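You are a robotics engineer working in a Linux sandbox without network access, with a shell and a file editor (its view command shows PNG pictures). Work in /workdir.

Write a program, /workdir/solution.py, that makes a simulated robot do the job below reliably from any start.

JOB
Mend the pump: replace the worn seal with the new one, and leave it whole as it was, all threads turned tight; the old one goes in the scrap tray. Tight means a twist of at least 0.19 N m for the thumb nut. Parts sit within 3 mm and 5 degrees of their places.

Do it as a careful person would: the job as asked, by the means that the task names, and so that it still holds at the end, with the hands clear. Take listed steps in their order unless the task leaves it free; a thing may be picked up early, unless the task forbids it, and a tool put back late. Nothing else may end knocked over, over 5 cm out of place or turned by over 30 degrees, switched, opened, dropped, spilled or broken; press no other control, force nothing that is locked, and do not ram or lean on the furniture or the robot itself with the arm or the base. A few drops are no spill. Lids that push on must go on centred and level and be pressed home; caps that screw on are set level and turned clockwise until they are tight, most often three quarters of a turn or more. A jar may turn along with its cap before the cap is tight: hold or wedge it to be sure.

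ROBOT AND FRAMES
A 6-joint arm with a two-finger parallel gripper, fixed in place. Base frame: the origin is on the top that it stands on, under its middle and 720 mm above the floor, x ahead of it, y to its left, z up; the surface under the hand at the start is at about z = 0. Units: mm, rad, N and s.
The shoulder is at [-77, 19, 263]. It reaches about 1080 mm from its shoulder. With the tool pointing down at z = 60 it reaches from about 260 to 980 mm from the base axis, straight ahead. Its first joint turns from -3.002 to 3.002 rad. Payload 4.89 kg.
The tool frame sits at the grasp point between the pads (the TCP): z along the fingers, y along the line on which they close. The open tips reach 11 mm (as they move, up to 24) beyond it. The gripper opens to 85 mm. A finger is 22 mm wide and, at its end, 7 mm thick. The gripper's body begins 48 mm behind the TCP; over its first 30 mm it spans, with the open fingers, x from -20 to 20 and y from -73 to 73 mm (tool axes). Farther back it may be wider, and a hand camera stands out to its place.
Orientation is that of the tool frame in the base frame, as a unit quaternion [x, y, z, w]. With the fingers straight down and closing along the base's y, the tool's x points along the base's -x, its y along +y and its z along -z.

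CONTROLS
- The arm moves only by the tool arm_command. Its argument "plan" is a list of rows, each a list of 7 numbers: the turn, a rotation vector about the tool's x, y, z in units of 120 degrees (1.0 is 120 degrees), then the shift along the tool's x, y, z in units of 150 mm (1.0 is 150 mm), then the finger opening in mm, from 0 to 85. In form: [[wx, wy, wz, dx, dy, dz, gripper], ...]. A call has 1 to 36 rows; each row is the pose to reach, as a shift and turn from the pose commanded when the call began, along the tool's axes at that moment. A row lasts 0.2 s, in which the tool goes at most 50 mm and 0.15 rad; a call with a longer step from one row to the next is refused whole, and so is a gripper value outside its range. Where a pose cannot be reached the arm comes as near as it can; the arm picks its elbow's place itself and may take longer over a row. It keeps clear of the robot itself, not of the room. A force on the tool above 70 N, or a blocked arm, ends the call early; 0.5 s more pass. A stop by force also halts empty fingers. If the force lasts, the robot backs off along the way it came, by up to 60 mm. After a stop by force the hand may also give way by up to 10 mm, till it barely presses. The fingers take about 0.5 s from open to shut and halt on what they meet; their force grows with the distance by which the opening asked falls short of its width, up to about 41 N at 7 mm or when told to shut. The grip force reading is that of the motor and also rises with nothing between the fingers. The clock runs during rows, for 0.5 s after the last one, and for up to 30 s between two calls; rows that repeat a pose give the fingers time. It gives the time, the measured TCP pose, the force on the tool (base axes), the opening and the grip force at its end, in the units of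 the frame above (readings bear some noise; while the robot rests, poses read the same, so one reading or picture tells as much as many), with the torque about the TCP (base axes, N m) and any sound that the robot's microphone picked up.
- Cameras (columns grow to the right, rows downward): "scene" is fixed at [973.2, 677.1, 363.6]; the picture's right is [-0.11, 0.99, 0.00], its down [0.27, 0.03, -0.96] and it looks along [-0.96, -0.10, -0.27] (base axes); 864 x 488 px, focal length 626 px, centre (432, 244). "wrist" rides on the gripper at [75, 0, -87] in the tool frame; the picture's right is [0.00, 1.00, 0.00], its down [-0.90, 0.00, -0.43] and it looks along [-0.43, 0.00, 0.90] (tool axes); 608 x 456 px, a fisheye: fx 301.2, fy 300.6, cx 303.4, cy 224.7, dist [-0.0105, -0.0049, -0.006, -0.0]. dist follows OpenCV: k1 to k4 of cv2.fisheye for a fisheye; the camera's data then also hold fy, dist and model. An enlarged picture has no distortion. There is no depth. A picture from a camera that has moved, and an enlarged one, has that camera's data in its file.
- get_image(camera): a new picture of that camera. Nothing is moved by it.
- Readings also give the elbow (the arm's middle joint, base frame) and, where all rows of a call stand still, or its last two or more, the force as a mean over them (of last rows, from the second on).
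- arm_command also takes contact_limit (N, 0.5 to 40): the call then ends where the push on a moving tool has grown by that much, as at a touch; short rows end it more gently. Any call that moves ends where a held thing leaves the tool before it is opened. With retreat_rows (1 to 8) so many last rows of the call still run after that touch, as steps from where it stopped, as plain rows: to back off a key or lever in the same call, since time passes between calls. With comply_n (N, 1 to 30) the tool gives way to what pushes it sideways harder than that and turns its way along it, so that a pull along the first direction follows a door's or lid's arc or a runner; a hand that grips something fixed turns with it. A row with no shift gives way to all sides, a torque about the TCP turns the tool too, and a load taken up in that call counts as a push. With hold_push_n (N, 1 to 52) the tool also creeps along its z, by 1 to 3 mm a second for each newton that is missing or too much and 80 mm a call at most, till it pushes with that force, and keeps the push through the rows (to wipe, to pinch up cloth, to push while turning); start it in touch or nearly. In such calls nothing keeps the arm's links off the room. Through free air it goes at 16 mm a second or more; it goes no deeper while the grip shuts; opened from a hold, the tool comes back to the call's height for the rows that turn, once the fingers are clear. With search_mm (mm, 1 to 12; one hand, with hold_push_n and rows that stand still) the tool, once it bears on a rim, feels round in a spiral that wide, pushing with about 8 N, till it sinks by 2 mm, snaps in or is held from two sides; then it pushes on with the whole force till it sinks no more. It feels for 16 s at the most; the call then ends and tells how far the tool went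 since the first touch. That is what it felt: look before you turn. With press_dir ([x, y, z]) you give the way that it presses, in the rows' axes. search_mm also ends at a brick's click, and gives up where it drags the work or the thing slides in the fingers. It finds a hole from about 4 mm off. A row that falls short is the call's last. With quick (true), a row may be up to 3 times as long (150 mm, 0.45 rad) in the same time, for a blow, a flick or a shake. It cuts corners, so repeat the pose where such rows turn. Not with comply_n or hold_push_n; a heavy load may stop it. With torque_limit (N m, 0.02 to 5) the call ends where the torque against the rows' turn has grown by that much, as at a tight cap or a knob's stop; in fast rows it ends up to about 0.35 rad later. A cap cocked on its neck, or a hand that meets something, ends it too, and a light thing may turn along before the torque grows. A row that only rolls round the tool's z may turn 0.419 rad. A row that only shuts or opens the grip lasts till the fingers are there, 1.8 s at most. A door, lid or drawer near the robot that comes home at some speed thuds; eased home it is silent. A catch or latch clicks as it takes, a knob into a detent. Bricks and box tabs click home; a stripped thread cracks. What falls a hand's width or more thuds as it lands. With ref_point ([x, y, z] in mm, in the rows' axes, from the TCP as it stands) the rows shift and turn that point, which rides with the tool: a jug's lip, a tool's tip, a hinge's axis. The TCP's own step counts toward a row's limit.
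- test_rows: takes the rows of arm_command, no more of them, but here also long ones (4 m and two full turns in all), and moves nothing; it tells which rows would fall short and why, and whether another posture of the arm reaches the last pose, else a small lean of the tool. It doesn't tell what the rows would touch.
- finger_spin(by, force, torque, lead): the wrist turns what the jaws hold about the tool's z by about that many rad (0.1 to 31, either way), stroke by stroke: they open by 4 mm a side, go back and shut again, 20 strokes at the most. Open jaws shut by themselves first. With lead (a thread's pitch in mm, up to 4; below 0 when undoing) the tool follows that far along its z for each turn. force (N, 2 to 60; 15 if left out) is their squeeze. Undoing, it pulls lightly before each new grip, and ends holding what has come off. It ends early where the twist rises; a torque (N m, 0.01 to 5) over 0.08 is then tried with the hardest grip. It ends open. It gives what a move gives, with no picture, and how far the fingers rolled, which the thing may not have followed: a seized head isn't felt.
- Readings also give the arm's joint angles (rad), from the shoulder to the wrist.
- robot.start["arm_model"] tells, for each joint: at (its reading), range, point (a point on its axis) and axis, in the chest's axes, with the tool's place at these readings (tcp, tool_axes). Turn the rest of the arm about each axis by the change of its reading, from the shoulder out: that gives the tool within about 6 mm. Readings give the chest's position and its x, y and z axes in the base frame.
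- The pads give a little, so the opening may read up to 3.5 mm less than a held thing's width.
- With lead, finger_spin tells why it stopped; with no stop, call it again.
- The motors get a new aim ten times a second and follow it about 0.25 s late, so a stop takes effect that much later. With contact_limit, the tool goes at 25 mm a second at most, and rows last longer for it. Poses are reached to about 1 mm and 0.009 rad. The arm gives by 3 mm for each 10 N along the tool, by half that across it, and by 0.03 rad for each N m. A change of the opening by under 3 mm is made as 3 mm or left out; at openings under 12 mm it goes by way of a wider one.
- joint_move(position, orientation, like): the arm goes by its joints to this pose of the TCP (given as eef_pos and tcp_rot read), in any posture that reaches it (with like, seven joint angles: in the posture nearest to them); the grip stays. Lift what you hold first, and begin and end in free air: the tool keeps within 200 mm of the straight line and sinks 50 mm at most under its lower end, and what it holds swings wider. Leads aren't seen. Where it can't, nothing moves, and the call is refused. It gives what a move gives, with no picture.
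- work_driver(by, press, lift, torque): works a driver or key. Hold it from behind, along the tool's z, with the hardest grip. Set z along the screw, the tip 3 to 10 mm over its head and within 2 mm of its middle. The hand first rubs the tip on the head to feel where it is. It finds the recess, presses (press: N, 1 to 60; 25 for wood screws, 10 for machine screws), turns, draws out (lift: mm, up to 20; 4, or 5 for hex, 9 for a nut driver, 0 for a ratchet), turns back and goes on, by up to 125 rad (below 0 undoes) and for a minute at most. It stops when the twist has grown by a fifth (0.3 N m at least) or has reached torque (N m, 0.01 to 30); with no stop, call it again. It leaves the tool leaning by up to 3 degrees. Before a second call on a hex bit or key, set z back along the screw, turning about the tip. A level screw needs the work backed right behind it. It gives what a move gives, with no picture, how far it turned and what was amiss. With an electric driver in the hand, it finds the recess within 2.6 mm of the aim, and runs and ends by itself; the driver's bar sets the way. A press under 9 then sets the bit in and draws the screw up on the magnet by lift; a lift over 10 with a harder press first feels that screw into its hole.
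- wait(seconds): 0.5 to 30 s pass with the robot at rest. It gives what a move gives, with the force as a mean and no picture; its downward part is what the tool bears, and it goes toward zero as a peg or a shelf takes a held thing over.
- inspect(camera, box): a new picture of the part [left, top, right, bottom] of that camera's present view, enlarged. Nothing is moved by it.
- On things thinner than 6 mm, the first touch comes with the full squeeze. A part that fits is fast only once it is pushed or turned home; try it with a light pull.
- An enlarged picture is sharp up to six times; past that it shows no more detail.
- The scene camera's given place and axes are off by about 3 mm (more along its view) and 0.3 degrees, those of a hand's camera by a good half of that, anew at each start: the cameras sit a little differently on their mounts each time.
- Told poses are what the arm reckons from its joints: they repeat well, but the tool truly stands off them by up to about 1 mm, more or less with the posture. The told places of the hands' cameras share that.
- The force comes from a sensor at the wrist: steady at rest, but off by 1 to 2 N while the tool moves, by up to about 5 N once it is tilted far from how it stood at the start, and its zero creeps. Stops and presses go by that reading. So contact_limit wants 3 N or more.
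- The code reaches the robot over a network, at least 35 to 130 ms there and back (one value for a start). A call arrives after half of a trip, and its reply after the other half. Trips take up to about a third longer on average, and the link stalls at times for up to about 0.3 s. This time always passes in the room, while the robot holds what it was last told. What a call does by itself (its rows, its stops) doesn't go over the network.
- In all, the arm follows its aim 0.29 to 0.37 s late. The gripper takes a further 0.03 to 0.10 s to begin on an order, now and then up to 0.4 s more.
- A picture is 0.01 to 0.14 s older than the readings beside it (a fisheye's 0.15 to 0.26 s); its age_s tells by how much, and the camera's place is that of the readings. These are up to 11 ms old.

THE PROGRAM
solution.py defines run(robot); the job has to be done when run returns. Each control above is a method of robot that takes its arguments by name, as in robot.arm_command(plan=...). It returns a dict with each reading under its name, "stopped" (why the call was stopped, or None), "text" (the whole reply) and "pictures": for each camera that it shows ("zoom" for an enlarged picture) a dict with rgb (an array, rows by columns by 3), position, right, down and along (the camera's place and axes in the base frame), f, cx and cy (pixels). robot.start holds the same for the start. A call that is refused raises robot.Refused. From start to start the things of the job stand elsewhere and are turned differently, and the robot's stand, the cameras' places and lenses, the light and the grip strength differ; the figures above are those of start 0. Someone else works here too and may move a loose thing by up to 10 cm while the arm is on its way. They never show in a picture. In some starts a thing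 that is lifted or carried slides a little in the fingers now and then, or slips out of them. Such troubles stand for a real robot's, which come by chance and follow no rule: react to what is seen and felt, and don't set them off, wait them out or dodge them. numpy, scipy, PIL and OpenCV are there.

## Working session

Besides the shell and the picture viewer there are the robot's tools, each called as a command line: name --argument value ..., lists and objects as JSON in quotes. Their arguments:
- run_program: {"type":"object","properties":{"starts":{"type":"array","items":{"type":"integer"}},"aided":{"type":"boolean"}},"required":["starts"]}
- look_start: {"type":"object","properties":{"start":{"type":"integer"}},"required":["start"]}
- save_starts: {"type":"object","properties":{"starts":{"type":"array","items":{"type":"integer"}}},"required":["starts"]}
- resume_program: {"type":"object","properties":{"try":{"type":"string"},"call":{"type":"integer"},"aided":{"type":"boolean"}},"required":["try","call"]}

Start 0 reads:
clock: 0.0
eef_pos: [-13.6, 435.8, 330.4]
tcp_rot: [0.0, 1.0, 0.0, 0.0]
ft_force: [-0.1, 0.0, 0.0]
ft_torque: [-0.01, -0.01, 0.0]
gripper_width: 85.3
grip_force: 0.1
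joint angles: [1.429, -0.129, 0.0, 1.99, 1.861, 1.571, 1.429]
elbow: [44.9, -53.0, 685.1]
chest position: [-0.2, -0.2, 262.8]
chest axes: [[1.0, 0.0, 0.0], [0.0, 1.0, 0.0], [0.0, 0.0, 1.0]]
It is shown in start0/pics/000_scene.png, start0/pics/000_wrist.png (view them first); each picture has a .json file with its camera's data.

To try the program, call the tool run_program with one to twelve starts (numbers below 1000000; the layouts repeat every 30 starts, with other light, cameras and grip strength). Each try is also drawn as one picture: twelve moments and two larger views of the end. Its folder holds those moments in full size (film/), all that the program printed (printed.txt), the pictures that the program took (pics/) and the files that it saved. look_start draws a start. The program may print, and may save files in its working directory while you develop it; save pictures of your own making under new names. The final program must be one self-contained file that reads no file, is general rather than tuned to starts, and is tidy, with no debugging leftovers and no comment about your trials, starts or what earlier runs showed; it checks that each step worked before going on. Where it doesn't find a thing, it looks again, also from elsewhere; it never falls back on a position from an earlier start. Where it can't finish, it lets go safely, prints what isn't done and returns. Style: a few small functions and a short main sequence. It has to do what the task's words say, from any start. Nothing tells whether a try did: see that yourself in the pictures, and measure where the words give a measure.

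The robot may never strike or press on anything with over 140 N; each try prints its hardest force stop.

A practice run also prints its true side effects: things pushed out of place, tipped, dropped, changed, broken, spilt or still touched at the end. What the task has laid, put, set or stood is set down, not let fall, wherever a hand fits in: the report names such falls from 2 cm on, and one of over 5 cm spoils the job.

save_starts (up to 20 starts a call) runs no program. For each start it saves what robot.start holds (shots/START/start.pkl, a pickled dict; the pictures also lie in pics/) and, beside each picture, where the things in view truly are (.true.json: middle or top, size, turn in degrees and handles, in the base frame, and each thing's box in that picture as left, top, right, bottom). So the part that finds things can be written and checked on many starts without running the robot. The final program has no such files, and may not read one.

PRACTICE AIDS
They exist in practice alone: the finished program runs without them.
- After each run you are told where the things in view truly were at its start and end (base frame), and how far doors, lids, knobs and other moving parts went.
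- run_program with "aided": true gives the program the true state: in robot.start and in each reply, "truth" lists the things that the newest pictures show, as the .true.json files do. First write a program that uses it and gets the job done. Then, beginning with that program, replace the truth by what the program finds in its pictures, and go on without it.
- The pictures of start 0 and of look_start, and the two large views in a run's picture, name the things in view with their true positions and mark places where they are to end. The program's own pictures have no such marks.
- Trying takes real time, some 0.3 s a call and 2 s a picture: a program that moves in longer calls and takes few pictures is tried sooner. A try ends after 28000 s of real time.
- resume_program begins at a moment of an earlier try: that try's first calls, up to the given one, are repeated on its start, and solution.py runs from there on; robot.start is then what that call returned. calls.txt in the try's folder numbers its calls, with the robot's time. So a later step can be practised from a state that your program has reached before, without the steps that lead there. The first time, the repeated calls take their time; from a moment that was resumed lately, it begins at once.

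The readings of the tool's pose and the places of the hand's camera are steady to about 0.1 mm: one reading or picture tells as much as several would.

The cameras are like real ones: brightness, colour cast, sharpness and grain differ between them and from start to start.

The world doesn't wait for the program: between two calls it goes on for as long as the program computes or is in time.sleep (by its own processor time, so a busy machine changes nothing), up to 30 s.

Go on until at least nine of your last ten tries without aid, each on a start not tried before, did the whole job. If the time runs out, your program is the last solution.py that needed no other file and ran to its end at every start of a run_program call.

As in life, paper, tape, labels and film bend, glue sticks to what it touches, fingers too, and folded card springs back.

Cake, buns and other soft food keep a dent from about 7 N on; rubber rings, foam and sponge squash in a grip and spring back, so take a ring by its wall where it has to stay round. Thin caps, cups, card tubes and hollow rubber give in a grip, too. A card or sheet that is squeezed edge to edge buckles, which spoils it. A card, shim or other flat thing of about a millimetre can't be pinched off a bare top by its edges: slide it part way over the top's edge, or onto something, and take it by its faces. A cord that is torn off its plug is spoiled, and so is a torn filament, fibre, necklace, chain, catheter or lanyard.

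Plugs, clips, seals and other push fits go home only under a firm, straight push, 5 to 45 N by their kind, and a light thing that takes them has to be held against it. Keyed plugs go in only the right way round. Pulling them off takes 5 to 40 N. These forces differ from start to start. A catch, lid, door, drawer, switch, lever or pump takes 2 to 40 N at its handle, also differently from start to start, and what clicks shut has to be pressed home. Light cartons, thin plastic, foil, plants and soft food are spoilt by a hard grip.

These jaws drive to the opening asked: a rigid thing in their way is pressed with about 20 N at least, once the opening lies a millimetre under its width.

```bash
cd /workdir; ls -laR . | head -50; cat start0/pics/*.json; nproc; free -g; python3 -c "import cv2, scipy, numpy; print(cv2.__version__, scipy.__version__, numpy.__version__)"
```

```text
.:
total 16
drwxr-xr-x  4 agent agent 4096 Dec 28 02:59 .
drwxr-xr-x 22 root  root  4096 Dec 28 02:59 ..
drwxr-xr-x  2 agent agent 4096 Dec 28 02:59 pics
drwxr-xr-x  3 agent agent 4096 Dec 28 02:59 start0

./pics:
total 8
drwxr-xr-x 2 agent agent 4096 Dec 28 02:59 .
drwxr-xr-x 4 agent agent 4096 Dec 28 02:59 ..

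./start0:
total 12
drwxr-xr-x 3 agent agent 4096 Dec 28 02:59 .
drwxr-xr-x 4 agent agent 4096 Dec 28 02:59 ..
drwxr-xr-x 2 agent agent 4096 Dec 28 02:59 pics

./start0/pics:
total 948
drwxr-xr-x 2 agent agent   4096 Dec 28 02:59 .
drwxr-xr-x 3 agent agent   4096 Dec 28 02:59 ..
-rw-r--r-- 1 agent agent    195 Jan  1  1970 000_scene.json
-rw-r--r-- 1 agent agent 534036 Jan  1  1970 000_scene.png
-rw-r--r-- 1 agent agent    266 Jan  1  1970 000_wrist.json
-rw-r--r-- 1 agent agent 414847 Jan  1  1970 000_wrist.png
{"position": [973.2, 677.1, 363.6], "right": [-0.1088, 0.9941, 0.0], "down": [0.2687, 0.0294, -0.9628], "along": [-0.9571, -0.1047, -0.2703], "f": 626.4, "cx": 432.0, "cy": 244.0, "age_s": 0.068}{"position": [-88.4, 436.3, 418.1], "right": [-0.0013, 1.0, 0.0006], "down": [0.9035, 0.0009, 0.4285], "along": [0.4285, 0.001, -0.9035], "f": 301.2, "cx": 303.4, "cy": 224.7, "fy": 300.6, "dist": [-0.0105, -0.0049, -0.006, -0.0], "model": "fisheye", "age_s": 0.251}2
               total        used        free      shared  buff/cache   available
Mem:               3           0           3           0           0           3
Swap:              0           0           0
4.12.0 1.16.1 2.3.5
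```

View /workdir/start0/pics/000_scene.png

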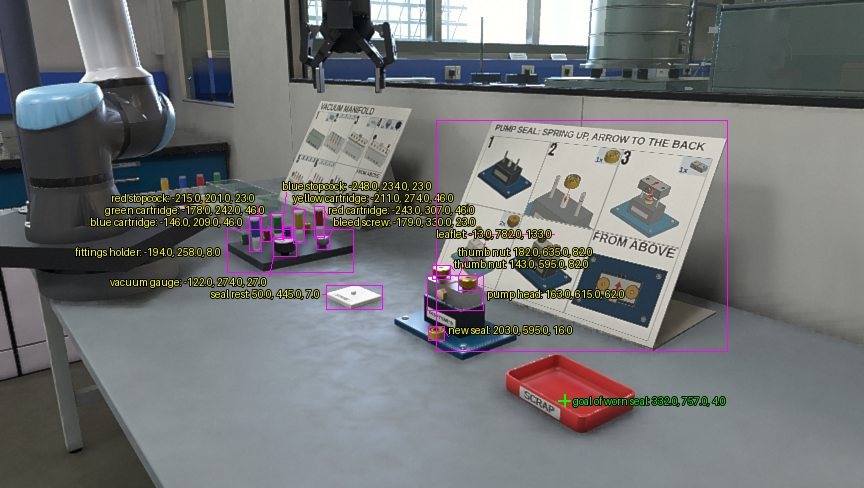

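View /workdir/start0/pics/000_wrist.png

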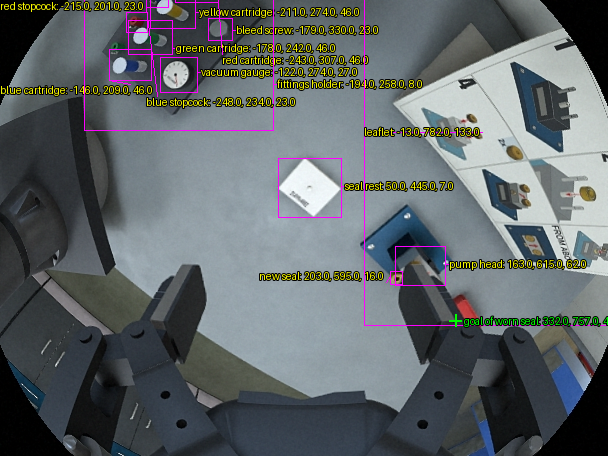

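save_starts --starts '[0,1,2,3,4,5,6,7,8,9,10,11,12,13,14,15,16,17,18,19]'

```text
shots/0: start.pkl, pics/000_scene.true.json, pics/000_wrist.true.json
shots/1: start.pkl, pics/000_scene.true.json, pics/000_wrist.true.json
shots/2: start.pkl, pics/000_scene.true.json, pics/000_wrist.true.json
shots/3: start.pkl, pics/000_scene.true.json, pics/000_wrist.true.json
shots/4: start.pkl, pics/000_scene.true.json, pics/000_wrist.true.json
shots/5: start.pkl, pics/000_scene.true.json, pics/000_wrist.true.json
shots/6: start.pkl, pics/000_scene.true.json, pics/000_wrist.true.json
shots/7: start.pkl, pics/000_scene.true.json, pics/000_wrist.true.json
shots/8: start.pkl, pics/000_scene.true.json, pics/000_wrist.true.json
shots/9: start.pkl, pics/000_scene.true.json, pics/000_wrist.true.json
shots/10: start.pkl, pics/000_scene.true.json, pics/000_wrist.true.json
shots/11: start.pkl, pics/000_scene.true.json, pics/000_wrist.true.json
shots/12: start.pkl, pics/000_scene.true.json, pics/000_wrist.true.json
shots/13: start.pkl, pics/000_scene.true.json, pics/000_wrist.true.json
shots/14: start.pkl, pics/000_scene.true.json, pics/000_wrist.true.json
shots/15: start.pkl, pics/000_scene.true.json, pics/000_wrist.true.json
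shots/16: start.pkl, pics/000_scene.true.json, pics/000_wrist.true.json
shots/17: start.pkl, pics/000_scene.true.json, pics/000_wrist.true.json
shots/18: start.pkl, pics/000_scene.true.json, pics/000_wrist.true.json
shots/19: start.pkl, pics/000_scene.true.json, pics/000_wrist.true.json
```

```bash
cd /workdir; ls -R shots/0; cat shots/0/pics/000_scene.true.json; echo; python3 -c "
import pickle
s=pickle.load(open('shots/0/start.pkl','rb'))
for k,v in s.items():
    if k=='pictures':
        for c,p in v.items(): print(c,{a:(b.shape if a=='rgb' else b) for a,b in p.items()})
    else: print(k,':',v)
"
```

```text
shots/0:
pics
start.pkl

shots/0/pics:
000_scene.json
000_scene.png
000_scene.true.json
000_wrist.json
000_wrist.png
000_wrist.true.json
{"time_s": 0.0, "things": [{"name": "new seal", "centre": [203.0, 595.0, 16.0], "size": [22.0, 22.0, 11.0], "yaw": 133.0, "tilt": 0, "foot_top_z": [10.0, 21.0], "box": [428, 326, 444, 340]}, {"name": "pump head", "centre": [163.0, 615.0, 62.0], "size": [76.0, 52.0, 24.0], "yaw": 45.0, "tilt": 0, "foot_top_z": [50.0, 74.0], "box": [427, 275, 483, 310]}, {"name": "thumb nut", "centre": [143.0, 595.0, 82.0], "size": [25.0, 25.0, 15.0], "yaw": 45.0, "tilt": 0, "foot_top_z": [74.0, 89.0], "box": [432, 265, 450, 279]}, {"name": "thumb nut", "centre": [182.0, 635.0, 82.0], "size": [25.0, 25.0, 15.0], "yaw": 45.0, "tilt": 0, "foot_top_z": [74.0, 89.0], "box": [458, 275, 477, 290]}, {"name": "scrap", "top": [332.0, 757.0, 4.0], "size": [114.0, 84.0], "yaw": 42.0}, {"name": "seal rest", "centre": [50.0, 445.0, 7.0], "size": [70.0, 60.0, 14.0], "yaw": 49.0, "tilt": 0, "foot_top_z": [0.0, 14.0], "box": [326, 285, 382, 309]}, {"name": "vacuum gauge", "centre": [-122.0, 274.0, 27.0], "size": [40.0, 40.0, 37.0], "yaw": 45.0, "tilt": 0, "foot_top_z":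 [8.0, 45.0], "box": [273, 237, 296, 256]}, {"name": "bleed screw", "centre": [-179.0, 330.0, 23.0], "size": [25.0, 25.0, 30.0], "yaw": 45.0, "tilt": 0, "foot_top_z": [8.0, 38.0], "box": [316, 235, 329, 249]}, {"name": "green cartridge", "centre": [-178.0, 242.0, 46.0], "size": [21.0, 21.0, 73.0], "yaw": 45.0, "tilt": 0, "foot_top_z": [9.0, 82.0], "box": [271, 213, 283, 239]}, {"name": "yellow cartridge", "centre": [-211.0, 274.0, 46.0], "size": [21.0, 21.0, 73.0], "yaw": 45.0, "tilt": 0, "foot_top_z": [9.0, 82.0], "box": [293, 209, 304, 243]}, {"name": "blue cartridge", "centre": [-146.0, 209.0, 46.0], "size": [21.0, 21.0, 73.0], "yaw": 45.0, "tilt": 0, "foot_top_z": [9.0, 82.0], "box": [249, 216, 261, 251]}, {"name": "red cartridge", "centre": [-243.0, 307.0, 46.0], "size": [21.0, 21.0, 73.0], "yaw": 45.0, "tilt": 0, "foot_top_z": [9.0, 82.0], "box": [314, 206, 324, 237]}, {"name": "fittings holder", "centre": [-194.0, 258.0, 8.0], "size": [170.0, 190.0, 16.0], "yaw": 45.0, "tilt": 0, "foot_top_z": [0.0, 16.0], "box": [227, 229, 353, 272]}, {"name": "leaflet", "centre": [-13.0, 782.0, 133.0], "size": [420.0, 193.0, 265.0], "yaw": 49.0, "tilt": 0, "foot_top_z": [0.0, 265.0], "box": [436, 120, 727, 351]}, {"name": "red stopcock", "centre": [-215.0, 201.0, 23.0], "size": [13.0, 18.0, 28.0], "yaw": 45.0, "tilt": 0, "foot_top_z": [9.0, 37.0], "box": [261, 230, 271, 241]}, {"name": "blue stopcock", "centre": [-248.0, 234.0, 23.0], "size": [13.0, 18.0, 28.0], "yaw": 45.0, "tilt": 0, "foot_top_z": [9.0, 37.0], "box": [282, 226, 291, 238]}]}
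stopped : None
text : clock: 0.0
eef_pos: [-13.6, 435.8, 330.4]
tcp_rot: [0.0, 1.0, 0.0, 0.0]
ft_force: [-0.1, 0.0, 0.0]
ft_torque: [-0.01, -0.01, 0.0]
gripper_width: 85.3
grip_force: 0.1
joint angles: [1.429, -0.129, 0.0, 1.99, 1.861, 1.571, 1.429]
elbow: [44.9, -53.0, 685.1]
chest position: [-0.2, -0.2, 262.8]
chest axes: [[1.0, 0.0, 0.0], [0.0, 1.0, 0.0], [0.0, 0.0, 1.0]]
clock : 0.0
eef_pos : [-13.6, 435.8, 330.4]
tcp_rot : [0.0, 1.0, 0.0, 0.0]
ft_force : [-0.1, 0.0, 0.0]
ft_torque : [-0.01, -0.01, 0.0]
gripper_width : 85.3
grip_force : 0.1
joint angles : [1.429, -0.129, 0.0, 1.99, 1.861, 1.571, 1.429]
elbow : [44.9, -53.0, 685.1]
chest position : [-0.2, -0.2, 262.8]
chest axes : [[1.0, 0.0, 0.0], [0.0, 1.0, 0.0], [0.0, 0.0, 1.0]]
scene {'position': array([973.2, 677.1, 363.6]), 'right': array([-0.1088,  0.9941,  0.    ]), 'down': array([ 0.2687,  0.0294, -0.9628]), 'along': array([-0.9571, -0.1047, -0.2703]), 'f': 626.4, 'cx': 432.0, 'cy': 244.0, 'age_s': 0.068, 'rgb': (488, 864, 3)}
wrist {'position': array([-88.4, 436.3, 418.1]), 'right': array([-1.3e-03,  1.0e+00,  6.0e-04]), 'down': array([9.035e-01, 9.000e-04, 4.285e-01]), 'along': array([ 0.4285,  0.001 , -0.9035]), 'f': 301.2, 'cx': 303.4, 'cy': 224.7, 'fy': 300.6, 'dist': array([-0.0105, -0.0049, -0.006 , -0.    ]), 'model': 'fisheye', 'age_s': 0.251, 'rgb': (456, 608, 3)}
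arm_model : {'at': [1.4296, -0.12898, 0.0, 1.98915, 1.86017, 1.57045, 1.42995], 'range': [[-2.96706, 2.96706], [-1.65806, 1.95477], [0.0, 0.0], [0.03491, 2.86234], [-1.15192, 4.76475], [-2.96706, 2.96706], [-3.05433, 3.05433]], 'point': [[60.0, 0.0, 0.0], [-76.6, 19.4, 0.0], [-76.6, 19.4, 0.0], [45.4, -53.1, 421.5], [98.3, 318.8, 309.6], [-27.5, 336.7, 309.6], [-13.4, 435.7, 209.6]], 'axis': [[0.0, 0.0, 1.0], [-0.99, 0.1408, 0.0], [0.0, 0.0, 0.0], [-0.99, 0.1408, 0.0], [0.99, -0.1408, 0.0], [-0.1408, -0.99, 0.0001], [-0.0003, 0.0, -1.0]], 'slides': [False, False, False, False, False, False, False], 'tcp': [-13.5, 435.7, 67.6], 'tool_axes': [[-1.0, 0.0003, 0.0003], [0.0003, 1.0, 0.0], [-0.0003, 0.0, -1.0]]}
```

save_starts --starts '[20,21,22,23,24,25,26,27,28,29]'

```text
shots/20: start.pkl, pics/000_scene.true.json, pics/000_wrist.true.json
shots/21: start.pkl, pics/000_scene.true.json, pics/000_wrist.true.json
shots/22: start.pkl, pics/000_scene.true.json, pics/000_wrist.true.json
shots/23: start.pkl, pics/000_scene.true.json, pics/000_wrist.true.json
shots/24: start.pkl, pics/000_scene.true.json, pics/000_wrist.true.json
shots/25: start.pkl, pics/000_scene.true.json, pics/000_wrist.true.json
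shots/26: start.pkl, pics/000_scene.true.json, pics/000_wrist.true.json
shots/27: start.pkl, pics/000_scene.true.json, pics/000_wrist.true.json
shots/28: start.pkl, pics/000_scene.true.json, pics/000_wrist.true.json
shots/29: start.pkl, pics/000_scene.true.json, pics/000_wrist.true.json
```

```bash
cd /workdir; python3 -c "
import pickle,json
import numpy as np
for i in range(30):
    s=pickle.load(open(f'shots/{i}/start.pkl','rb'))
    t=json.load(open(f'shots/{i}/pics/000_scene.true.json'))['things']
    print(i, s['eef_pos'], s['tcp_rot'], s['pictures']['scene']['position'], s['pictures']['scene']['f'], s['pictures']['scene']['rgb'].shape, s['pictures']['wrist']['f'])
    for x in t:
        if any(k in x['name'] for k in ['seal','pump','nut','scrap','leaflet']):
            print('    ',x['name'],x.get('centre',x.get('top')),x['size'],x['yaw'],x.get('tilt'),x.get('foot_top_z'))
    print('     others:',[x['name'] for x in t if not any(k in x['name'] for k in ['seal','pump','nut','scrap','leaflet'])])
"
```

```text
0 [-13.6, 435.8, 330.4] [0.0, 1.0, 0.0, 0.0] [973.2 677.1 363.6] 626.4 (488, 864, 3) 301.2
     new seal [203.0, 595.0, 16.0] [22.0, 22.0, 11.0] 133.0 0 [10.0, 21.0]
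     pump head [163.0, 615.0, 62.0] [76.0, 52.0, 24.0] 45.0 0 [50.0, 74.0]
     thumb nut [143.0, 595.0, 82.0] [25.0, 25.0, 15.0] 45.0 0 [74.0, 89.0]
     thumb nut [182.0, 635.0, 82.0] [25.0, 25.0, 15.0] 45.0 0 [74.0, 89.0]
     scrap [332.0, 757.0, 4.0] [114.0, 84.0] 42.0 None None
     seal rest [50.0, 445.0, 7.0] [70.0, 60.0, 14.0] 49.0 0 [0.0, 14.0]
     leaflet [-13.0, 782.0, 133.0] [420.0, 193.0, 265.0] 49.0 0 [0.0, 265.0]
     others: ['vacuum gauge', 'bleed screw', 'green cartridge', 'yellow cartridge', 'blue cartridge', 'red cartridge', 'fittings holder', 'red stopcock', 'blue stopcock']
1 [-231.8, 473.0, 301.3] [0.0, 1.0, 0.001, 0.0] [ 317.5 -233.6  553.6] 670.4 (488, 864, 3) 301.2
     new seal [126.0, 683.0, 6.0] [22.0, 22.0, 11.0] -21.0 0 [0.0, 11.0]
     pump head [233.0, 686.0, 62.0] [76.0, 52.0, 24.0] 45.0 0 [50.0, 74.0]
     thumb nut [214.0, 666.0, 82.0] [25.0, 25.0, 15.0] 45.0 0 [74.0, 89.0]
     thumb nut [253.0, 706.0, 82.0] [25.0, 25.0, 15.0] 45.0 0 [74.0, 89.0]
     scrap [403.0, 827.0, 4.0] [114.0, 84.0] 42.0 None None
     leaflet [-508.0, 353.0, 133.0] [420.0, 193.0, 265.0] 45.0 0 [0.0, 265.0]
     others: ['red cartridge', 'yellow cartridge', 'yellow stopcock', 'bleed screw', 'green cartridge', 'blue stopcock', 'fittings holder', 'vacuum gauge', 'red stopcock', 'blue cartridge']
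2 [79.4, 511.1, 329.9] [0.001, 1.0, 0.0, -0.001] [1399.1  641.5  477.6] 670.4 (488, 864, 3) 301.2
     new seal [120.0, 595.0, 14.0] [22.0, 22.0, 11.0] 104.0 0 [8.0, 19.0]
     pump head [233.0, 686.0, 62.0] [76.0, 52.0, 24.0] 45.0 0 [50.0, 74.0]
     thumb nut [214.0, 666.0, 82.0] [25.0, 25.0, 15.0] 45.0 0 [74.0, 89.0]
     thumb nut [253.0, 706.0, 82.0] [25.0, 25.0, 15.0] 45.0 0 [74.0, 89.0]
     scrap [403.0, 827.0, 4.0] [114.0, 84.0] 42.0 None None
     seal rest [90.0, 576.0, 7.0] [70.0, 60.0, 14.0] 73.0 0 [0.0, 14.0]
     leaflet [105.0, 820.0, 133.0] [420.0, 193.0, 265.0] 45.0 0 [0.0, 265.0]
     others: ['vacuum gauge', 'bleed screw', 'green cartridge', 'yellow cartridge', 'blue cartridge', 'red cartridge', 'fittings holder', 'red stopcock', 'blue stopcock']
3 [152.5, 620.7, 352.8] [0.0, 1.0, -0.001, 0.0] [ 166.  -444.6  405.3] 670.4 (488, 864, 3) 301.2
     new seal [128.0, 553.0, 6.0] [22.0, 22.0, 11.0] -134.0 0 [0.0, 11.0]
     pump head [233.0, 615.0, 62.0] [76.0, 52.0, 24.0] 45.0 0 [50.0, 74.0]
     thumb nut [214.0, 595.0, 82.0] [25.0, 25.0, 15.0] 45.0 0 [74.0, 89.0]
     thumb nut [253.0, 635.0, 82.0] [25.0, 25.0, 15.0] 45.0 0 [74.0, 89.0]
     scrap [403.0, 757.0, 4.0] [114.0, 84.0] 42.0 None None
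     leaflet [98.0, 781.0, 133.0] [420.0, 193.0, 265.0] 51.0 0 [0.0, 265.0]
     seal rest [120.0, 445.0, 7.0] [70.0, 60.0, 14.0] 49.0 0 [0.0, 14.0]
     scrap tray [403.0, 757.0, 11.0] [120.0, 90.0, 22.0] 42.0 0 [0.0, 22.0]
     others: []
4 [469.0, -344.7, 305.8] [0.0, 1.0, 0.0, 0.0] [  735.9 -1107.9   513.5] 670.4 (488, 864, 3) 301.2
     new seal [566.0, -355.0, 6.0] [22.0, 22.0, 11.0] -165.0 0 [0.0, 11.0]
     pump head [686.0, -233.0, 62.0] [76.0, 52.0, 24.0] -45.0 0 [50.0, 74.0]
     thumb nut [666.0, -214.0, 82.0] [25.0, 25.0, 15.0] -45.0 0 [74.0, 89.0]
     thumb nut [706.0, -253.0, 82.0] [25.0, 25.0, 15.0] -45.0 0 [74.0, 89.0]
     scrap [827.0, -403.0, 4.0] [114.0, 84.0] -48.0 None None
     seal rest [516.0, -120.0, 7.0] [70.0, 60.0, 14.0] -41.0 0 [0.0, 14.0]
     others: []
5 [295.0, 540.8, 287.9] [-0.001, 1.0, 0.0, 0.0] [1370.2 1101.8  549.6] 670.4 (488, 864, 3) 301.2
     new seal [310.0, 557.0, 6.0] [22.0, 22.0, 11.0] 114.0 0 [0.0, 11.0]
     pump head [269.0, 651.0, 62.0] [76.0, 52.0, 24.0] 45.0 0 [50.0, 74.0]
     thumb nut [249.0, 631.0, 82.0] [25.0, 25.0, 15.0] 45.0 0 [74.0, 89.0]
     thumb nut [288.0, 670.0, 82.0] [25.0, 25.0, 15.0] 45.0 0 [74.0, 89.0]
     scrap [438.0, 792.0, 4.0] [114.0, 84.0] 42.0 None None
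     seal rest [156.0, 481.0, 7.0] [70.0, 60.0, 14.0] 49.0 0 [0.0, 14.0]
     scrap tray [438.0, 792.0, 11.0] [120.0, 90.0, 22.0] 42.0 0 [0.0, 22.0]
     leaflet [76.0, 828.0, 133.0] [420.0, 193.0, 265.0] 49.0 0 [0.0, 265.0]
     others: []
6 [-44.6, 492.8, 283.6] [0.0, 1.0, 0.0, 0.0] [ 240.2 -161.2  417.9] 670.4 (488, 864, 3) 301.2
     new seal [140.0, 708.0, 6.0] [22.0, 22.0, 11.0] -172.0 0 [0.0, 11.0]
     pump head [233.0, 686.0, 62.0] [76.0, 52.0, 24.0] 45.0 0 [50.0, 74.0]
     thumb nut [214.0, 666.0, 82.0] [25.0, 25.0, 15.0] 45.0 0 [74.0, 89.0]
     thumb nut [253.0, 706.0, 82.0] [25.0, 25.0, 15.0] 45.0 0 [74.0, 89.0]
     scrap [403.0, 827.0, 4.0] [114.0, 84.0] 42.0 None None
     seal rest [120.0, 516.0, 7.0] [70.0, 60.0, 14.0] 49.0 0 [0.0, 14.0]
     others: ['bleed screw', 'red cartridge', 'vacuum gauge', 'yellow cartridge', 'green cartridge', 'blue cartridge', 'fittings holder', 'yellow stopcock', 'blue stopcock', 'red stopcock']
7 [-81.7, 550.5, 280.9] [0.0, 1.0, 0.001, 0.001] [986.7 812.4 420.7] 600.3 (488, 864, 3) 301.2
     new seal [158.0, 568.0, 6.0] [22.0, 22.0, 11.0] -97.0 0 [0.0, 11.0]
     pump head [198.0, 651.0, 62.0] [76.0, 52.0, 24.0] 45.0 0 [50.0, 74.0]
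     thumb nut [178.0, 631.0, 82.0] [25.0, 25.0, 15.0] 45.0 0 [74.0, 89.0]
     thumb nut [218.0, 670.0, 82.0] [25.0, 25.0, 15.0] 45.0 0 [74.0, 89.0]
     scrap [368.0, 792.0, 4.0] [114.0, 84.0] 42.0 None None
     leaflet [-48.0, 708.0, 133.0] [420.0, 193.0, 265.0] 55.0 0 [0.0, 265.0]
     seal rest [85.0, 481.0, 7.0] [70.0, 60.0, 14.0] 49.0 0 [0.0, 14.0]
     others: ['bleed screw', 'red cartridge', 'vacuum gauge', 'yellow cartridge', 'green cartridge', 'fittings holder', 'blue cartridge', 'yellow stopcock', 'blue stopcock']
8 [280.2, -463.2, 321.8] [0.0, 1.0, 0.003, 0.0] [-125.2  -59.   376.7] 670.4 (488, 864, 3) 301.2
     new seal [595.0, -159.0, 6.0] [22.0, 22.0, 11.0] 157.0 0 [0.0, 11.0]
     pump head [686.0, -233.0, 62.0] [76.0, 52.0, 24.0] -45.0 0 [50.0, 74.0]
     thumb nut [666.0, -214.0, 82.0] [25.0, 25.0, 15.0] -45.0 0 [74.0, 89.0]
     thumb nut [706.0, -253.0, 82.0] [25.0, 25.0, 15.0] -45.0 0 [74.0, 89.0]
     scrap [827.0, -403.0, 4.0] [114.0, 84.0] -48.0 None None
     others: []
9 [-236.0, 577.2, 281.8] [0.001, 1.0, 0.0, 0.0] [1402.9  877.7  501.6] 670.4 (488, 864, 3) 301.2
     new seal [147.0, 395.0, 6.0] [22.0, 22.0, 11.0] 166.0 0 [0.0, 11.0]
     pump head [198.0, 651.0, 62.0] [76.0, 52.0, 24.0] 45.0 0 [50.0, 74.0]
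     thumb nut [178.0, 631.0, 82.0] [25.0, 25.0, 15.0] 45.0 0 [74.0, 89.0]
     thumb nut [218.0, 670.0, 82.0] [25.0, 25.0, 15.0] 45.0 0 [74.0, 89.0]
     scrap [368.0, 792.0, 4.0] [114.0, 84.0] 42.0 None None
     leaflet [69.0, 815.0, 133.0] [420.0, 193.0, 265.0] 33.0 0 [0.0, 265.0]
     others: ['red cartridge', 'bleed screw', 'yellow cartridge', 'yellow stopcock', 'green cartridge', 'vacuum gauge', 'blue stopcock', 'fittings holder', 'blue cartridge', 'red stopcock']
10 [-61.6, 430.5, 373.1] [0.0, 1.0, 0.001, 0.0] [1452.1  723.9  476.3] 670.4 (488, 864, 3) 301.2
     new seal [160.0, 595.0, 6.0] [22.0, 22.0, 11.0] -12.0 0 [0.0, 11.0]
     pump head [269.0, 651.0, 62.0] [76.0, 52.0, 24.0] 45.0 0 [50.0, 74.0]
     thumb nut [249.0, 631.0, 82.0] [25.0, 25.0, 15.0] 45.0 0 [74.0, 89.0]
     thumb nut [289.0, 670.0, 82.0] [25.0, 25.0, 15.0] 45.0 0 [74.0, 89.0]
     scrap [438.0, 792.0, 4.0] [114.0, 84.0] 42.0 None None
     others: ['red cartridge', 'yellow cartridge', 'bleed screw', 'green cartridge', 'vacuum gauge', 'blue cartridge', 'yellow stopcock', 'fittings holder', 'blue stopcock', 'red stopcock', 'green stopcock']
11 [515.1, 294.0, 358.1] [0.0, 1.0, 0.0, -0.001] [1161.7  838.2  465.3] 670.4 (488, 864, 3) 301.2
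     new seal [456.0, 574.0, 6.0] [22.0, 22.0, 11.0] 129.0 0 [0.0, 11.0]
     pump head [269.0, 651.0, 62.0] [76.0, 52.0, 24.0] 45.0 0 [50.0, 74.0]
     thumb nut [249.0, 631.0, 82.0] [25.0, 25.0, 15.0] 45.0 0 [74.0, 89.0]
     thumb nut [289.0, 670.0, 82.0] [25.0, 25.0, 15.0] 45.0 0 [74.0, 89.0]
     scrap [438.0, 792.0, 4.0] [114.0, 84.0] 42.0 None None
     others: []
12 [242.5, 585.9, 340.5] [0.0, 1.0, 0.0, -0.001] [ 282.2 -111.4  347.4] 670.4 (488, 864, 3) 301.2
     new seal [290.0, 700.0, 6.0] [22.0, 22.0, 11.0] 135.0 0 [0.0, 11.0]
     pump head [233.0, 615.0, 62.0] [76.0, 52.0, 24.0] 45.0 0 [50.0, 74.0]
     thumb nut [214.0, 595.0, 82.0] [25.0, 25.0, 15.0] 45.0 0 [74.0, 89.0]
     thumb nut [253.0, 635.0, 82.0] [25.0, 25.0, 15.0] 45.0 0 [74.0, 89.0]
     scrap [403.0, 757.0, 4.0] [114.0, 84.0] 42.0 None None
     leaflet [101.0, 764.0, 133.0] [420.0, 193.0, 265.0] 52.0 0 [0.0, 265.0]
     seal rest [120.0, 445.0, 7.0] [70.0, 60.0, 14.0] 49.0 0 [0.0, 14.0]
     scrap tray [403.0, 757.0, 11.0] [120.0, 90.0, 22.0] 42.0 0 [0.0, 22.0]
     others: []
13 [-124.6, 628.3, 319.1] [0.0, 1.0, 0.0, 0.0] [ 285.4 -273.   384.4] 670.4 (488, 864, 3) 301.2
     new seal [413.0, 619.0, 6.0] [22.0, 22.0, 11.0] 165.0 0 [0.0, 11.0]
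     pump head [233.0, 686.0, 62.0] [76.0, 52.0, 24.0] 45.0 0 [50.0, 74.0]
     thumb nut [214.0, 666.0, 82.0] [25.0, 25.0, 15.0] 45.0 0 [74.0, 89.0]
     thumb nut [253.0, 706.0, 82.0] [25.0, 25.0, 15.0] 45.0 0 [74.0, 89.0]
     scrap [326.0, 768.0, 4.0] [114.0, 84.0] 138.0 None None
     leaflet [41.0, 794.0, 133.0] [420.0, 193.0, 265.0] 53.0 0 [0.0, 265.0]
     seal rest [120.0, 516.0, 7.0] [70.0, 60.0, 14.0] 49.0 0 [0.0, 14.0]
     others: ['bleed screw', 'red cartridge', 'yellow cartridge', 'vacuum gauge', 'green cartridge', 'yellow stopcock', 'fittings holder', 'blue stopcock', 'blue cartridge']
14 [60.5, 626.7, 275.2] [-0.001, 1.0, -0.001, 0.0] [1126.5  657.8  516.8] 670.4 (488, 864, 3) 301.2
     new seal [280.0, 528.0, 6.0] [22.0, 22.0, 11.0] 14.0 0 [0.0, 11.0]
     pump head [233.0, 686.0, 62.0] [76.0, 52.0, 24.0] 45.0 0 [50.0, 74.0]
     thumb nut [214.0, 666.0, 82.0] [25.0, 25.0, 15.0] 45.0 0 [74.0, 89.0]
     thumb nut [253.0, 706.0, 82.0] [25.0, 25.0, 15.0] 45.0 0 [74.0, 89.0]
     scrap [403.0, 827.0, 4.0] [114.0, 84.0] 42.0 None None
     leaflet [75.0, 783.0, 133.0] [420.0, 193.0, 265.0] 44.0 0 [0.0, 265.0]
     seal rest [120.0, 516.0, 7.0] [70.0, 60.0, 14.0] 49.0 0 [0.0, 14.0]
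     others: ['bleed screw', 'vacuum gauge', 'red cartridge', 'yellow cartridge', 'green cartridge', 'blue cartridge', 'fittings holder']
15 [469.6, 366.5, 304.4] [0.0, 1.0, 0.0, 0.0] [1110.6  823.9  446.8] 670.4 (488, 864, 3) 301.2
     new seal [238.0, 464.0, 6.0] [22.0, 22.0, 11.0] 90.0 0 [0.0, 11.0]
     pump head [233.0, 686.0, 62.0] [76.0, 52.0, 24.0] 45.0 0 [50.0, 74.0]
     thumb nut [214.0, 666.0, 82.0] [25.0, 25.0, 15.0] 45.0 0 [74.0, 89.0]
     thumb nut [253.0, 706.0, 82.0] [25.0, 25.0, 15.0] 45.0 0 [74.0, 89.0]
     scrap [403.0, 827.0, 4.0] [114.0, 84.0] 42.0 None None
     others: []
16 [256.7, 465.2, 353.4] [0.0, 1.0, 0.001, 0.001] [1098.7  623.2  465. ] 654.6 (488, 864, 3) 301.2
     new seal [203.0, 537.0, 6.0] [22.0, 22.0, 11.0] -4.0 0 [0.0, 11.0]
     pump head [269.0, 651.0, 62.0] [76.0, 52.0, 24.0] 45.0 0 [50.0, 74.0]
     thumb nut [249.0, 631.0, 82.0] [25.0, 25.0, 15.0] 45.0 0 [74.0, 89.0]
     thumb nut [288.0, 670.0, 82.0] [25.0, 25.0, 15.0] 45.0 0 [74.0, 89.0]
     scrap [438.0, 792.0, 4.0] [114.0, 84.0] 42.0 None None
     seal rest [156.0, 481.0, 7.0] [70.0, 60.0, 14.0] 49.0 0 [0.0, 14.0]
     others: ['vacuum gauge']
17 [238.4, 555.7, 382.9] [0.0, 1.0, 0.001, 0.0] [ 409.1 -108.2  403.5] 670.4 (488, 864, 3) 301.2
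     new seal [224.0, 545.0, 6.0] [22.0, 22.0, 11.0] 44.0 0 [0.0, 11.0]
     pump head [233.0, 686.0, 62.0] [76.0, 52.0, 24.0] 45.0 0 [50.0, 74.0]
     thumb nut [214.0, 666.0, 82.0] [25.0, 25.0, 15.0] 45.0 0 [74.0, 89.0]
     thumb nut [253.0, 706.0, 82.0] [25.0, 25.0, 15.0] 45.0 0 [74.0, 89.0]
     scrap [403.0, 827.0, 4.0] [114.0, 84.0] 42.0 None None
     seal rest [120.0, 516.0, 7.0] [70.0, 60.0, 14.0] 49.0 0 [0.0, 14.0]
     leaflet [30.0, 790.0, 133.0] [420.0, 193.0, 265.0] 56.0 0 [0.0, 265.0]
     others: []
18 [-62.5, 431.3, 324.2] [0.001, 1.0, 0.0, 0.0] [1427.   796.8  481.7] 670.4 (488, 864, 3) 301.2
     new seal [382.0, 533.0, 6.0] [22.0, 22.0, 11.0] 6.0 0 [0.0, 11.0]
     pump head [198.0, 580.0, 62.0] [76.0, 52.0, 24.0] 45.0 0 [50.0, 74.0]
     thumb nut [178.0, 560.0, 82.0] [25.0, 25.0, 15.0] 45.0 0 [74.0, 89.0]
     thumb nut [218.0, 600.0, 82.0] [25.0, 25.0, 15.0] 45.0 0 [74.0, 89.0]
     scrap [368.0, 721.0, 4.0] [114.0, 84.0] 42.0 None None
     leaflet [-64.0, 681.0, 133.0] [420.0, 193.0, 265.0] 41.0 0 [0.0, 265.0]
     seal rest [85.0, 410.0, 7.0] [70.0, 60.0, 14.0] 49.0 0 [0.0, 14.0]
     others: ['bleed screw', 'red cartridge', 'vacuum gauge', 'yellow cartridge', 'green cartridge', 'blue cartridge', 'fittings holder', 'yellow stopcock', 'blue stopcock']
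19 [59.8, -450.5, 342.2] [0.0, 1.0, 0.0, 0.0] [   -6.4 -1336.9   487.6] 586.1 (488, 864, 3) 301.2
     new seal [363.0, -491.0, 6.0] [22.0, 22.0, 11.0] -99.0 0 [0.0, 11.0]
     pump head [270.0, -600.0, 62.0] [76.0, 52.0, 24.0] -90.0 0 [50.0, 74.0]
     thumb nut [270.0, -572.0, 82.0] [25.0, 25.0, 15.0] -90.0 0 [74.0, 89.0]
     thumb nut [270.0, -628.0, 82.0] [25.0, 25.0, 15.0] -90.0 0 [74.0, 89.0]
     scrap [250.0, -820.0, 4.0] [114.0, 84.0] -93.0 None None
     seal rest [230.0, -400.0, 7.0] [70.0, 60.0, 14.0] -86.0 0 [0.0, 14.0]
     others: []
20 [444.2, 180.5, 279.5] [0.0, 1.0, 0.0, 0.0] [1216.4  550.6  389.3] 670.4 (488, 864, 3) 301.2
     new seal [358.0, 480.0, 6.0] [22.0, 22.0, 11.0] -18.0 0 [0.0, 11.0]
     pump head [233.0, 615.0, 62.0] [76.0, 52.0, 24.0] 45.0 0 [50.0, 74.0]
     thumb nut [214.0, 595.0, 82.0] [25.0, 25.0, 15.0] 45.0 0 [74.0, 89.0]
     thumb nut [253.0, 635.0, 82.0] [25.0, 25.0, 15.0] 45.0 0 [74.0, 89.0]
     scrap [403.0, 757.0, 4.0] [114.0, 84.0] 42.0 None None
     others: []
21 [378.0, 376.7, 288.6] [-0.001, 1.0, 0.0, 0.0] [1118.  1017.5  403.6] 635.3 (488, 864, 3) 301.2
     new seal [248.0, 532.0, 11.0] [22.0, 22.0, 11.0] 36.0 42 [-3.0, 25.0]
     pump head [304.0, 757.0, 62.0] [76.0, 52.0, 24.0] 45.0 0 [50.0, 74.0]
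     thumb nut [284.0, 737.0, 82.0] [25.0, 25.0, 15.0] 45.0 0 [74.0, 89.0]
     thumb nut [324.0, 776.0, 82.0] [25.0, 25.0, 15.0] 45.0 0 [74.0, 89.0]
     scrap [474.0, 898.0, 4.0] [114.0, 84.0] 42.0 None None
     seal rest [277.0, 566.0, 7.0] [70.0, 60.0, 14.0] 76.0 0 [0.0, 14.0]
     others: ['vacuum gauge']
22 [272.9, 571.4, 342.3] [0.0, 1.0, 0.0, 0.0] [1416.9  879.7  538.6] 670.4 (488, 864, 3) 301.2
     new seal [323.0, 767.0, 6.0] [22.0, 22.0, 11.0] 58.0 0 [0.0, 11.0]
     pump head [269.0, 651.0, 62.0] [76.0, 52.0, 24.0] 45.0 0 [50.0, 74.0]
     thumb nut [249.0, 631.0, 82.0] [25.0, 25.0, 15.0] 45.0 0 [74.0, 89.0]
     thumb nut [289.0, 670.0, 82.0] [25.0, 25.0, 15.0] 45.0 0 [74.0, 89.0]
     scrap [438.0, 792.0, 4.0] [114.0, 84.0] 42.0 None None
     seal rest [156.0, 481.0, 7.0] [70.0, 60.0, 14.0] 49.0 0 [0.0, 14.0]
     leaflet [77.0, 820.0, 133.0] [420.0, 193.0, 265.0] 42.0 0 [0.0, 265.0]
     scrap tray [438.0, 792.0, 11.0] [120.0, 90.0, 22.0] 42.0 0 [0.0, 22.0]
     others: []
23 [397.5, 371.5, 274.2] [0.0, 1.0, 0.0, 0.0] [1194.   709.2  523.1] 670.4 (488, 864, 3) 301.2
     new seal [497.0, 662.0, 6.0] [22.0, 22.0, 11.0] 102.0 0 [0.0, 11.0]
     pump head [339.0, 721.0, 62.0] [76.0, 52.0, 24.0] 45.0 0 [50.0, 74.0]
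     thumb nut [320.0, 701.0, 82.0] [25.0, 25.0, 15.0] 45.0 0 [74.0, 89.0]
     thumb nut [359.0, 741.0, 82.0] [25.0, 25.0, 15.0] 45.0 0 [74.0, 89.0]
     scrap [509.0, 863.0, 4.0] [114.0, 84.0] 42.0 None None
     seal rest [226.0, 552.0, 7.0] [70.0, 60.0, 14.0] 49.0 0 [0.0, 14.0]
     others: ['vacuum gauge', 'blue cartridge']
24 [532.9, 258.5, 278.9] [0.0, 1.0, -0.001, 0.0] [ 364.5 -194.9  419.5] 670.4 (488, 864, 3) 301.2
     new seal [438.0, 585.0, 6.0] [22.0, 22.0, 11.0] 175.0 0 [0.0, 11.0]
     pump head [233.0, 615.0, 62.0] [76.0, 52.0, 24.0] 45.0 0 [50.0, 74.0]
     thumb nut [214.0, 595.0, 82.0] [25.0, 25.0, 15.0] 45.0 0 [74.0, 89.0]
     thumb nut [253.0, 635.0, 82.0] [25.0, 25.0, 15.0] 45.0 0 [74.0, 89.0]
     scrap [403.0, 757.0, 4.0] [114.0, 84.0] 42.0 None None
     others: []
25 [326.0, 436.3, 374.3] [-0.001, 1.0, 0.0, 0.001] [1071.1  926.4  345.3] 664.2 (488, 864, 3) 301.2
     new seal [214.0, 543.0, 6.0] [22.0, 22.0, 11.0] -123.0 0 [0.0, 11.0]
     pump head [233.0, 686.0, 62.0] [76.0, 52.0, 24.0] 45.0 0 [50.0, 74.0]
     thumb nut [214.0, 666.0, 82.0] [25.0, 25.0, 15.0] 45.0 0 [74.0, 89.0]
     thumb nut [253.0, 706.0, 82.0] [25.0, 25.0, 15.0] 45.0 0 [74.0, 89.0]
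     scrap [403.0, 827.0, 4.0] [114.0, 84.0] 42.0 None None
     seal rest [120.0, 516.0, 7.0] [70.0, 60.0, 14.0] 49.0 0 [0.0, 14.0]
     others: []
26 [309.0, 400.9, 278.3] [0.0, 1.0, -0.002, -0.001] [1302.7  967.2  540.1] 670.4 (488, 864, 3) 301.2
     new seal [284.0, 652.0, 6.0] [22.0, 22.0, 11.0] 3.0 0 [0.0, 11.0]
     pump head [163.0, 615.0, 62.0] [76.0, 52.0, 24.0] 45.0 0 [50.0, 74.0]
     thumb nut [143.0, 595.0, 82.0] [25.0, 25.0, 15.0] 45.0 0 [74.0, 89.0]
     thumb nut [182.0, 635.0, 82.0] [25.0, 25.0, 15.0] 45.0 0 [74.0, 89.0]
     scrap [332.0, 757.0, 4.0] [114.0, 84.0] 42.0 None None
     seal rest [50.0, 445.0, 7.0] [70.0, 60.0, 14.0] 49.0 0 [0.0, 14.0]
     scrap tray [332.0, 757.0, 11.0] [120.0, 90.0, 22.0] 42.0 0 [0.0, 22.0]
     others: []
27 [58.5, -631.5, 293.2] [0.003, 1.0, -0.001, 0.0] [ -211.7 -1623.4   572.2] 670.4 (488, 864, 3) 301.2
     new seal [228.0, -566.0, 6.0] [22.0, 22.0, 11.0] 151.0 0 [0.0, 11.0]
     pump head [320.0, -550.0, 62.0] [76.0, 52.0, 24.0] -90.0 0 [50.0, 74.0]
     thumb nut [320.0, -522.0, 82.0] [25.0, 25.0, 15.0] -90.0 0 [74.0, 89.0]
     thumb nut [320.0, -578.0, 82.0] [25.0, 25.0, 15.0] -90.0 0 [74.0, 89.0]
     scrap [300.0, -770.0, 4.0] [114.0, 84.0] -93.0 None None
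     scrap tray [300.0, -770.0, 11.0] [120.0, 90.0, 22.0] -93.0 0 [0.0, 22.0]
     others: []
28 [54.5, 582.8, 283.1] [-0.002, 1.0, 0.001, 0.0] [1254.7  477.7  313.1] 670.4 (488, 864, 3) 301.2
     new seal [486.0, 637.0, 6.0] [22.0, 22.0, 11.0] 80.0 0 [0.0, 11.0]
     pump head [339.0, 721.0, 62.0] [76.0, 52.0, 24.0] 45.0 0 [50.0, 74.0]
     thumb nut [320.0, 701.0, 82.0] [25.0, 25.0, 15.0] 45.0 0 [74.0, 89.0]
     thumb nut [359.0, 741.0, 82.0] [25.0, 25.0, 15.0] 45.0 0 [74.0, 89.0]
     scrap [509.0, 863.0, 4.0] [114.0, 84.0] 42.0 None None
     leaflet [166.0, 818.0, 133.0] [420.0, 193.0, 265.0] 34.0 0 [0.0, 265.0]
     seal rest [226.0, 552.0, 7.0] [70.0, 60.0, 14.0] 49.0 0 [0.0, 14.0]
     others: ['bleed screw', 'red cartridge', 'yellow cartridge', 'vacuum gauge', 'green cartridge', 'blue cartridge', 'fittings holder', 'yellow stopcock', 'blue stopcock']
29 [-242.5, 534.6, 304.6] [0.0, 1.0, 0.0, 0.0] [1063.   695.6  405.6] 650.4 (488, 864, 3) 301.2
     new seal [59.0, 581.0, 6.0] [22.0, 22.0, 11.0] 6.0 0 [0.0, 11.0]
     pump head [233.0, 686.0, 62.0] [76.0, 52.0, 24.0] 45.0 0 [50.0, 74.0]
     thumb nut [214.0, 666.0, 82.0] [25.0, 25.0, 15.0] 45.0 0 [74.0, 89.0]
     thumb nut [253.0, 706.0, 82.0] [25.0, 25.0, 15.0] 45.0 0 [74.0, 89.0]
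     scrap [403.0, 827.0, 4.0] [114.0, 84.0] 42.0 None None
     leaflet [-508.0, 353.0, 133.0] [420.0, 193.0, 265.0] 45.0 0 [0.0, 265.0]
     others: ['red cartridge', 'yellow cartridge', 'bleed screw', 'yellow stopcock', 'green cartridge', 'blue stopcock', 'fittings holder', 'vacuum gauge', 'red stopcock', 'blue cartridge']
```

```bash
cd /workdir; mkdir -p v; python3 -c "
import pickle,cv2
import numpy as np
for g in range(5):
    ims=[]
    for i in range(g*6,g*6+6):
        s=pickle.load(open(f'shots/{i}/start.pkl','rb'))
        a=s['pictures']['scene']['rgb'][:,:,::-1].copy()
        cv2.putText(a,str(i),(10,30),0,1,(0,255,255),2)
        ims.append(a)
    m=np.vstack([np.hstack(ims[k:k+2]) for k in (0,2,4)])
    cv2.imwrite(f'v/scene{g}.png',m)
"
```

```text
(no output)
```

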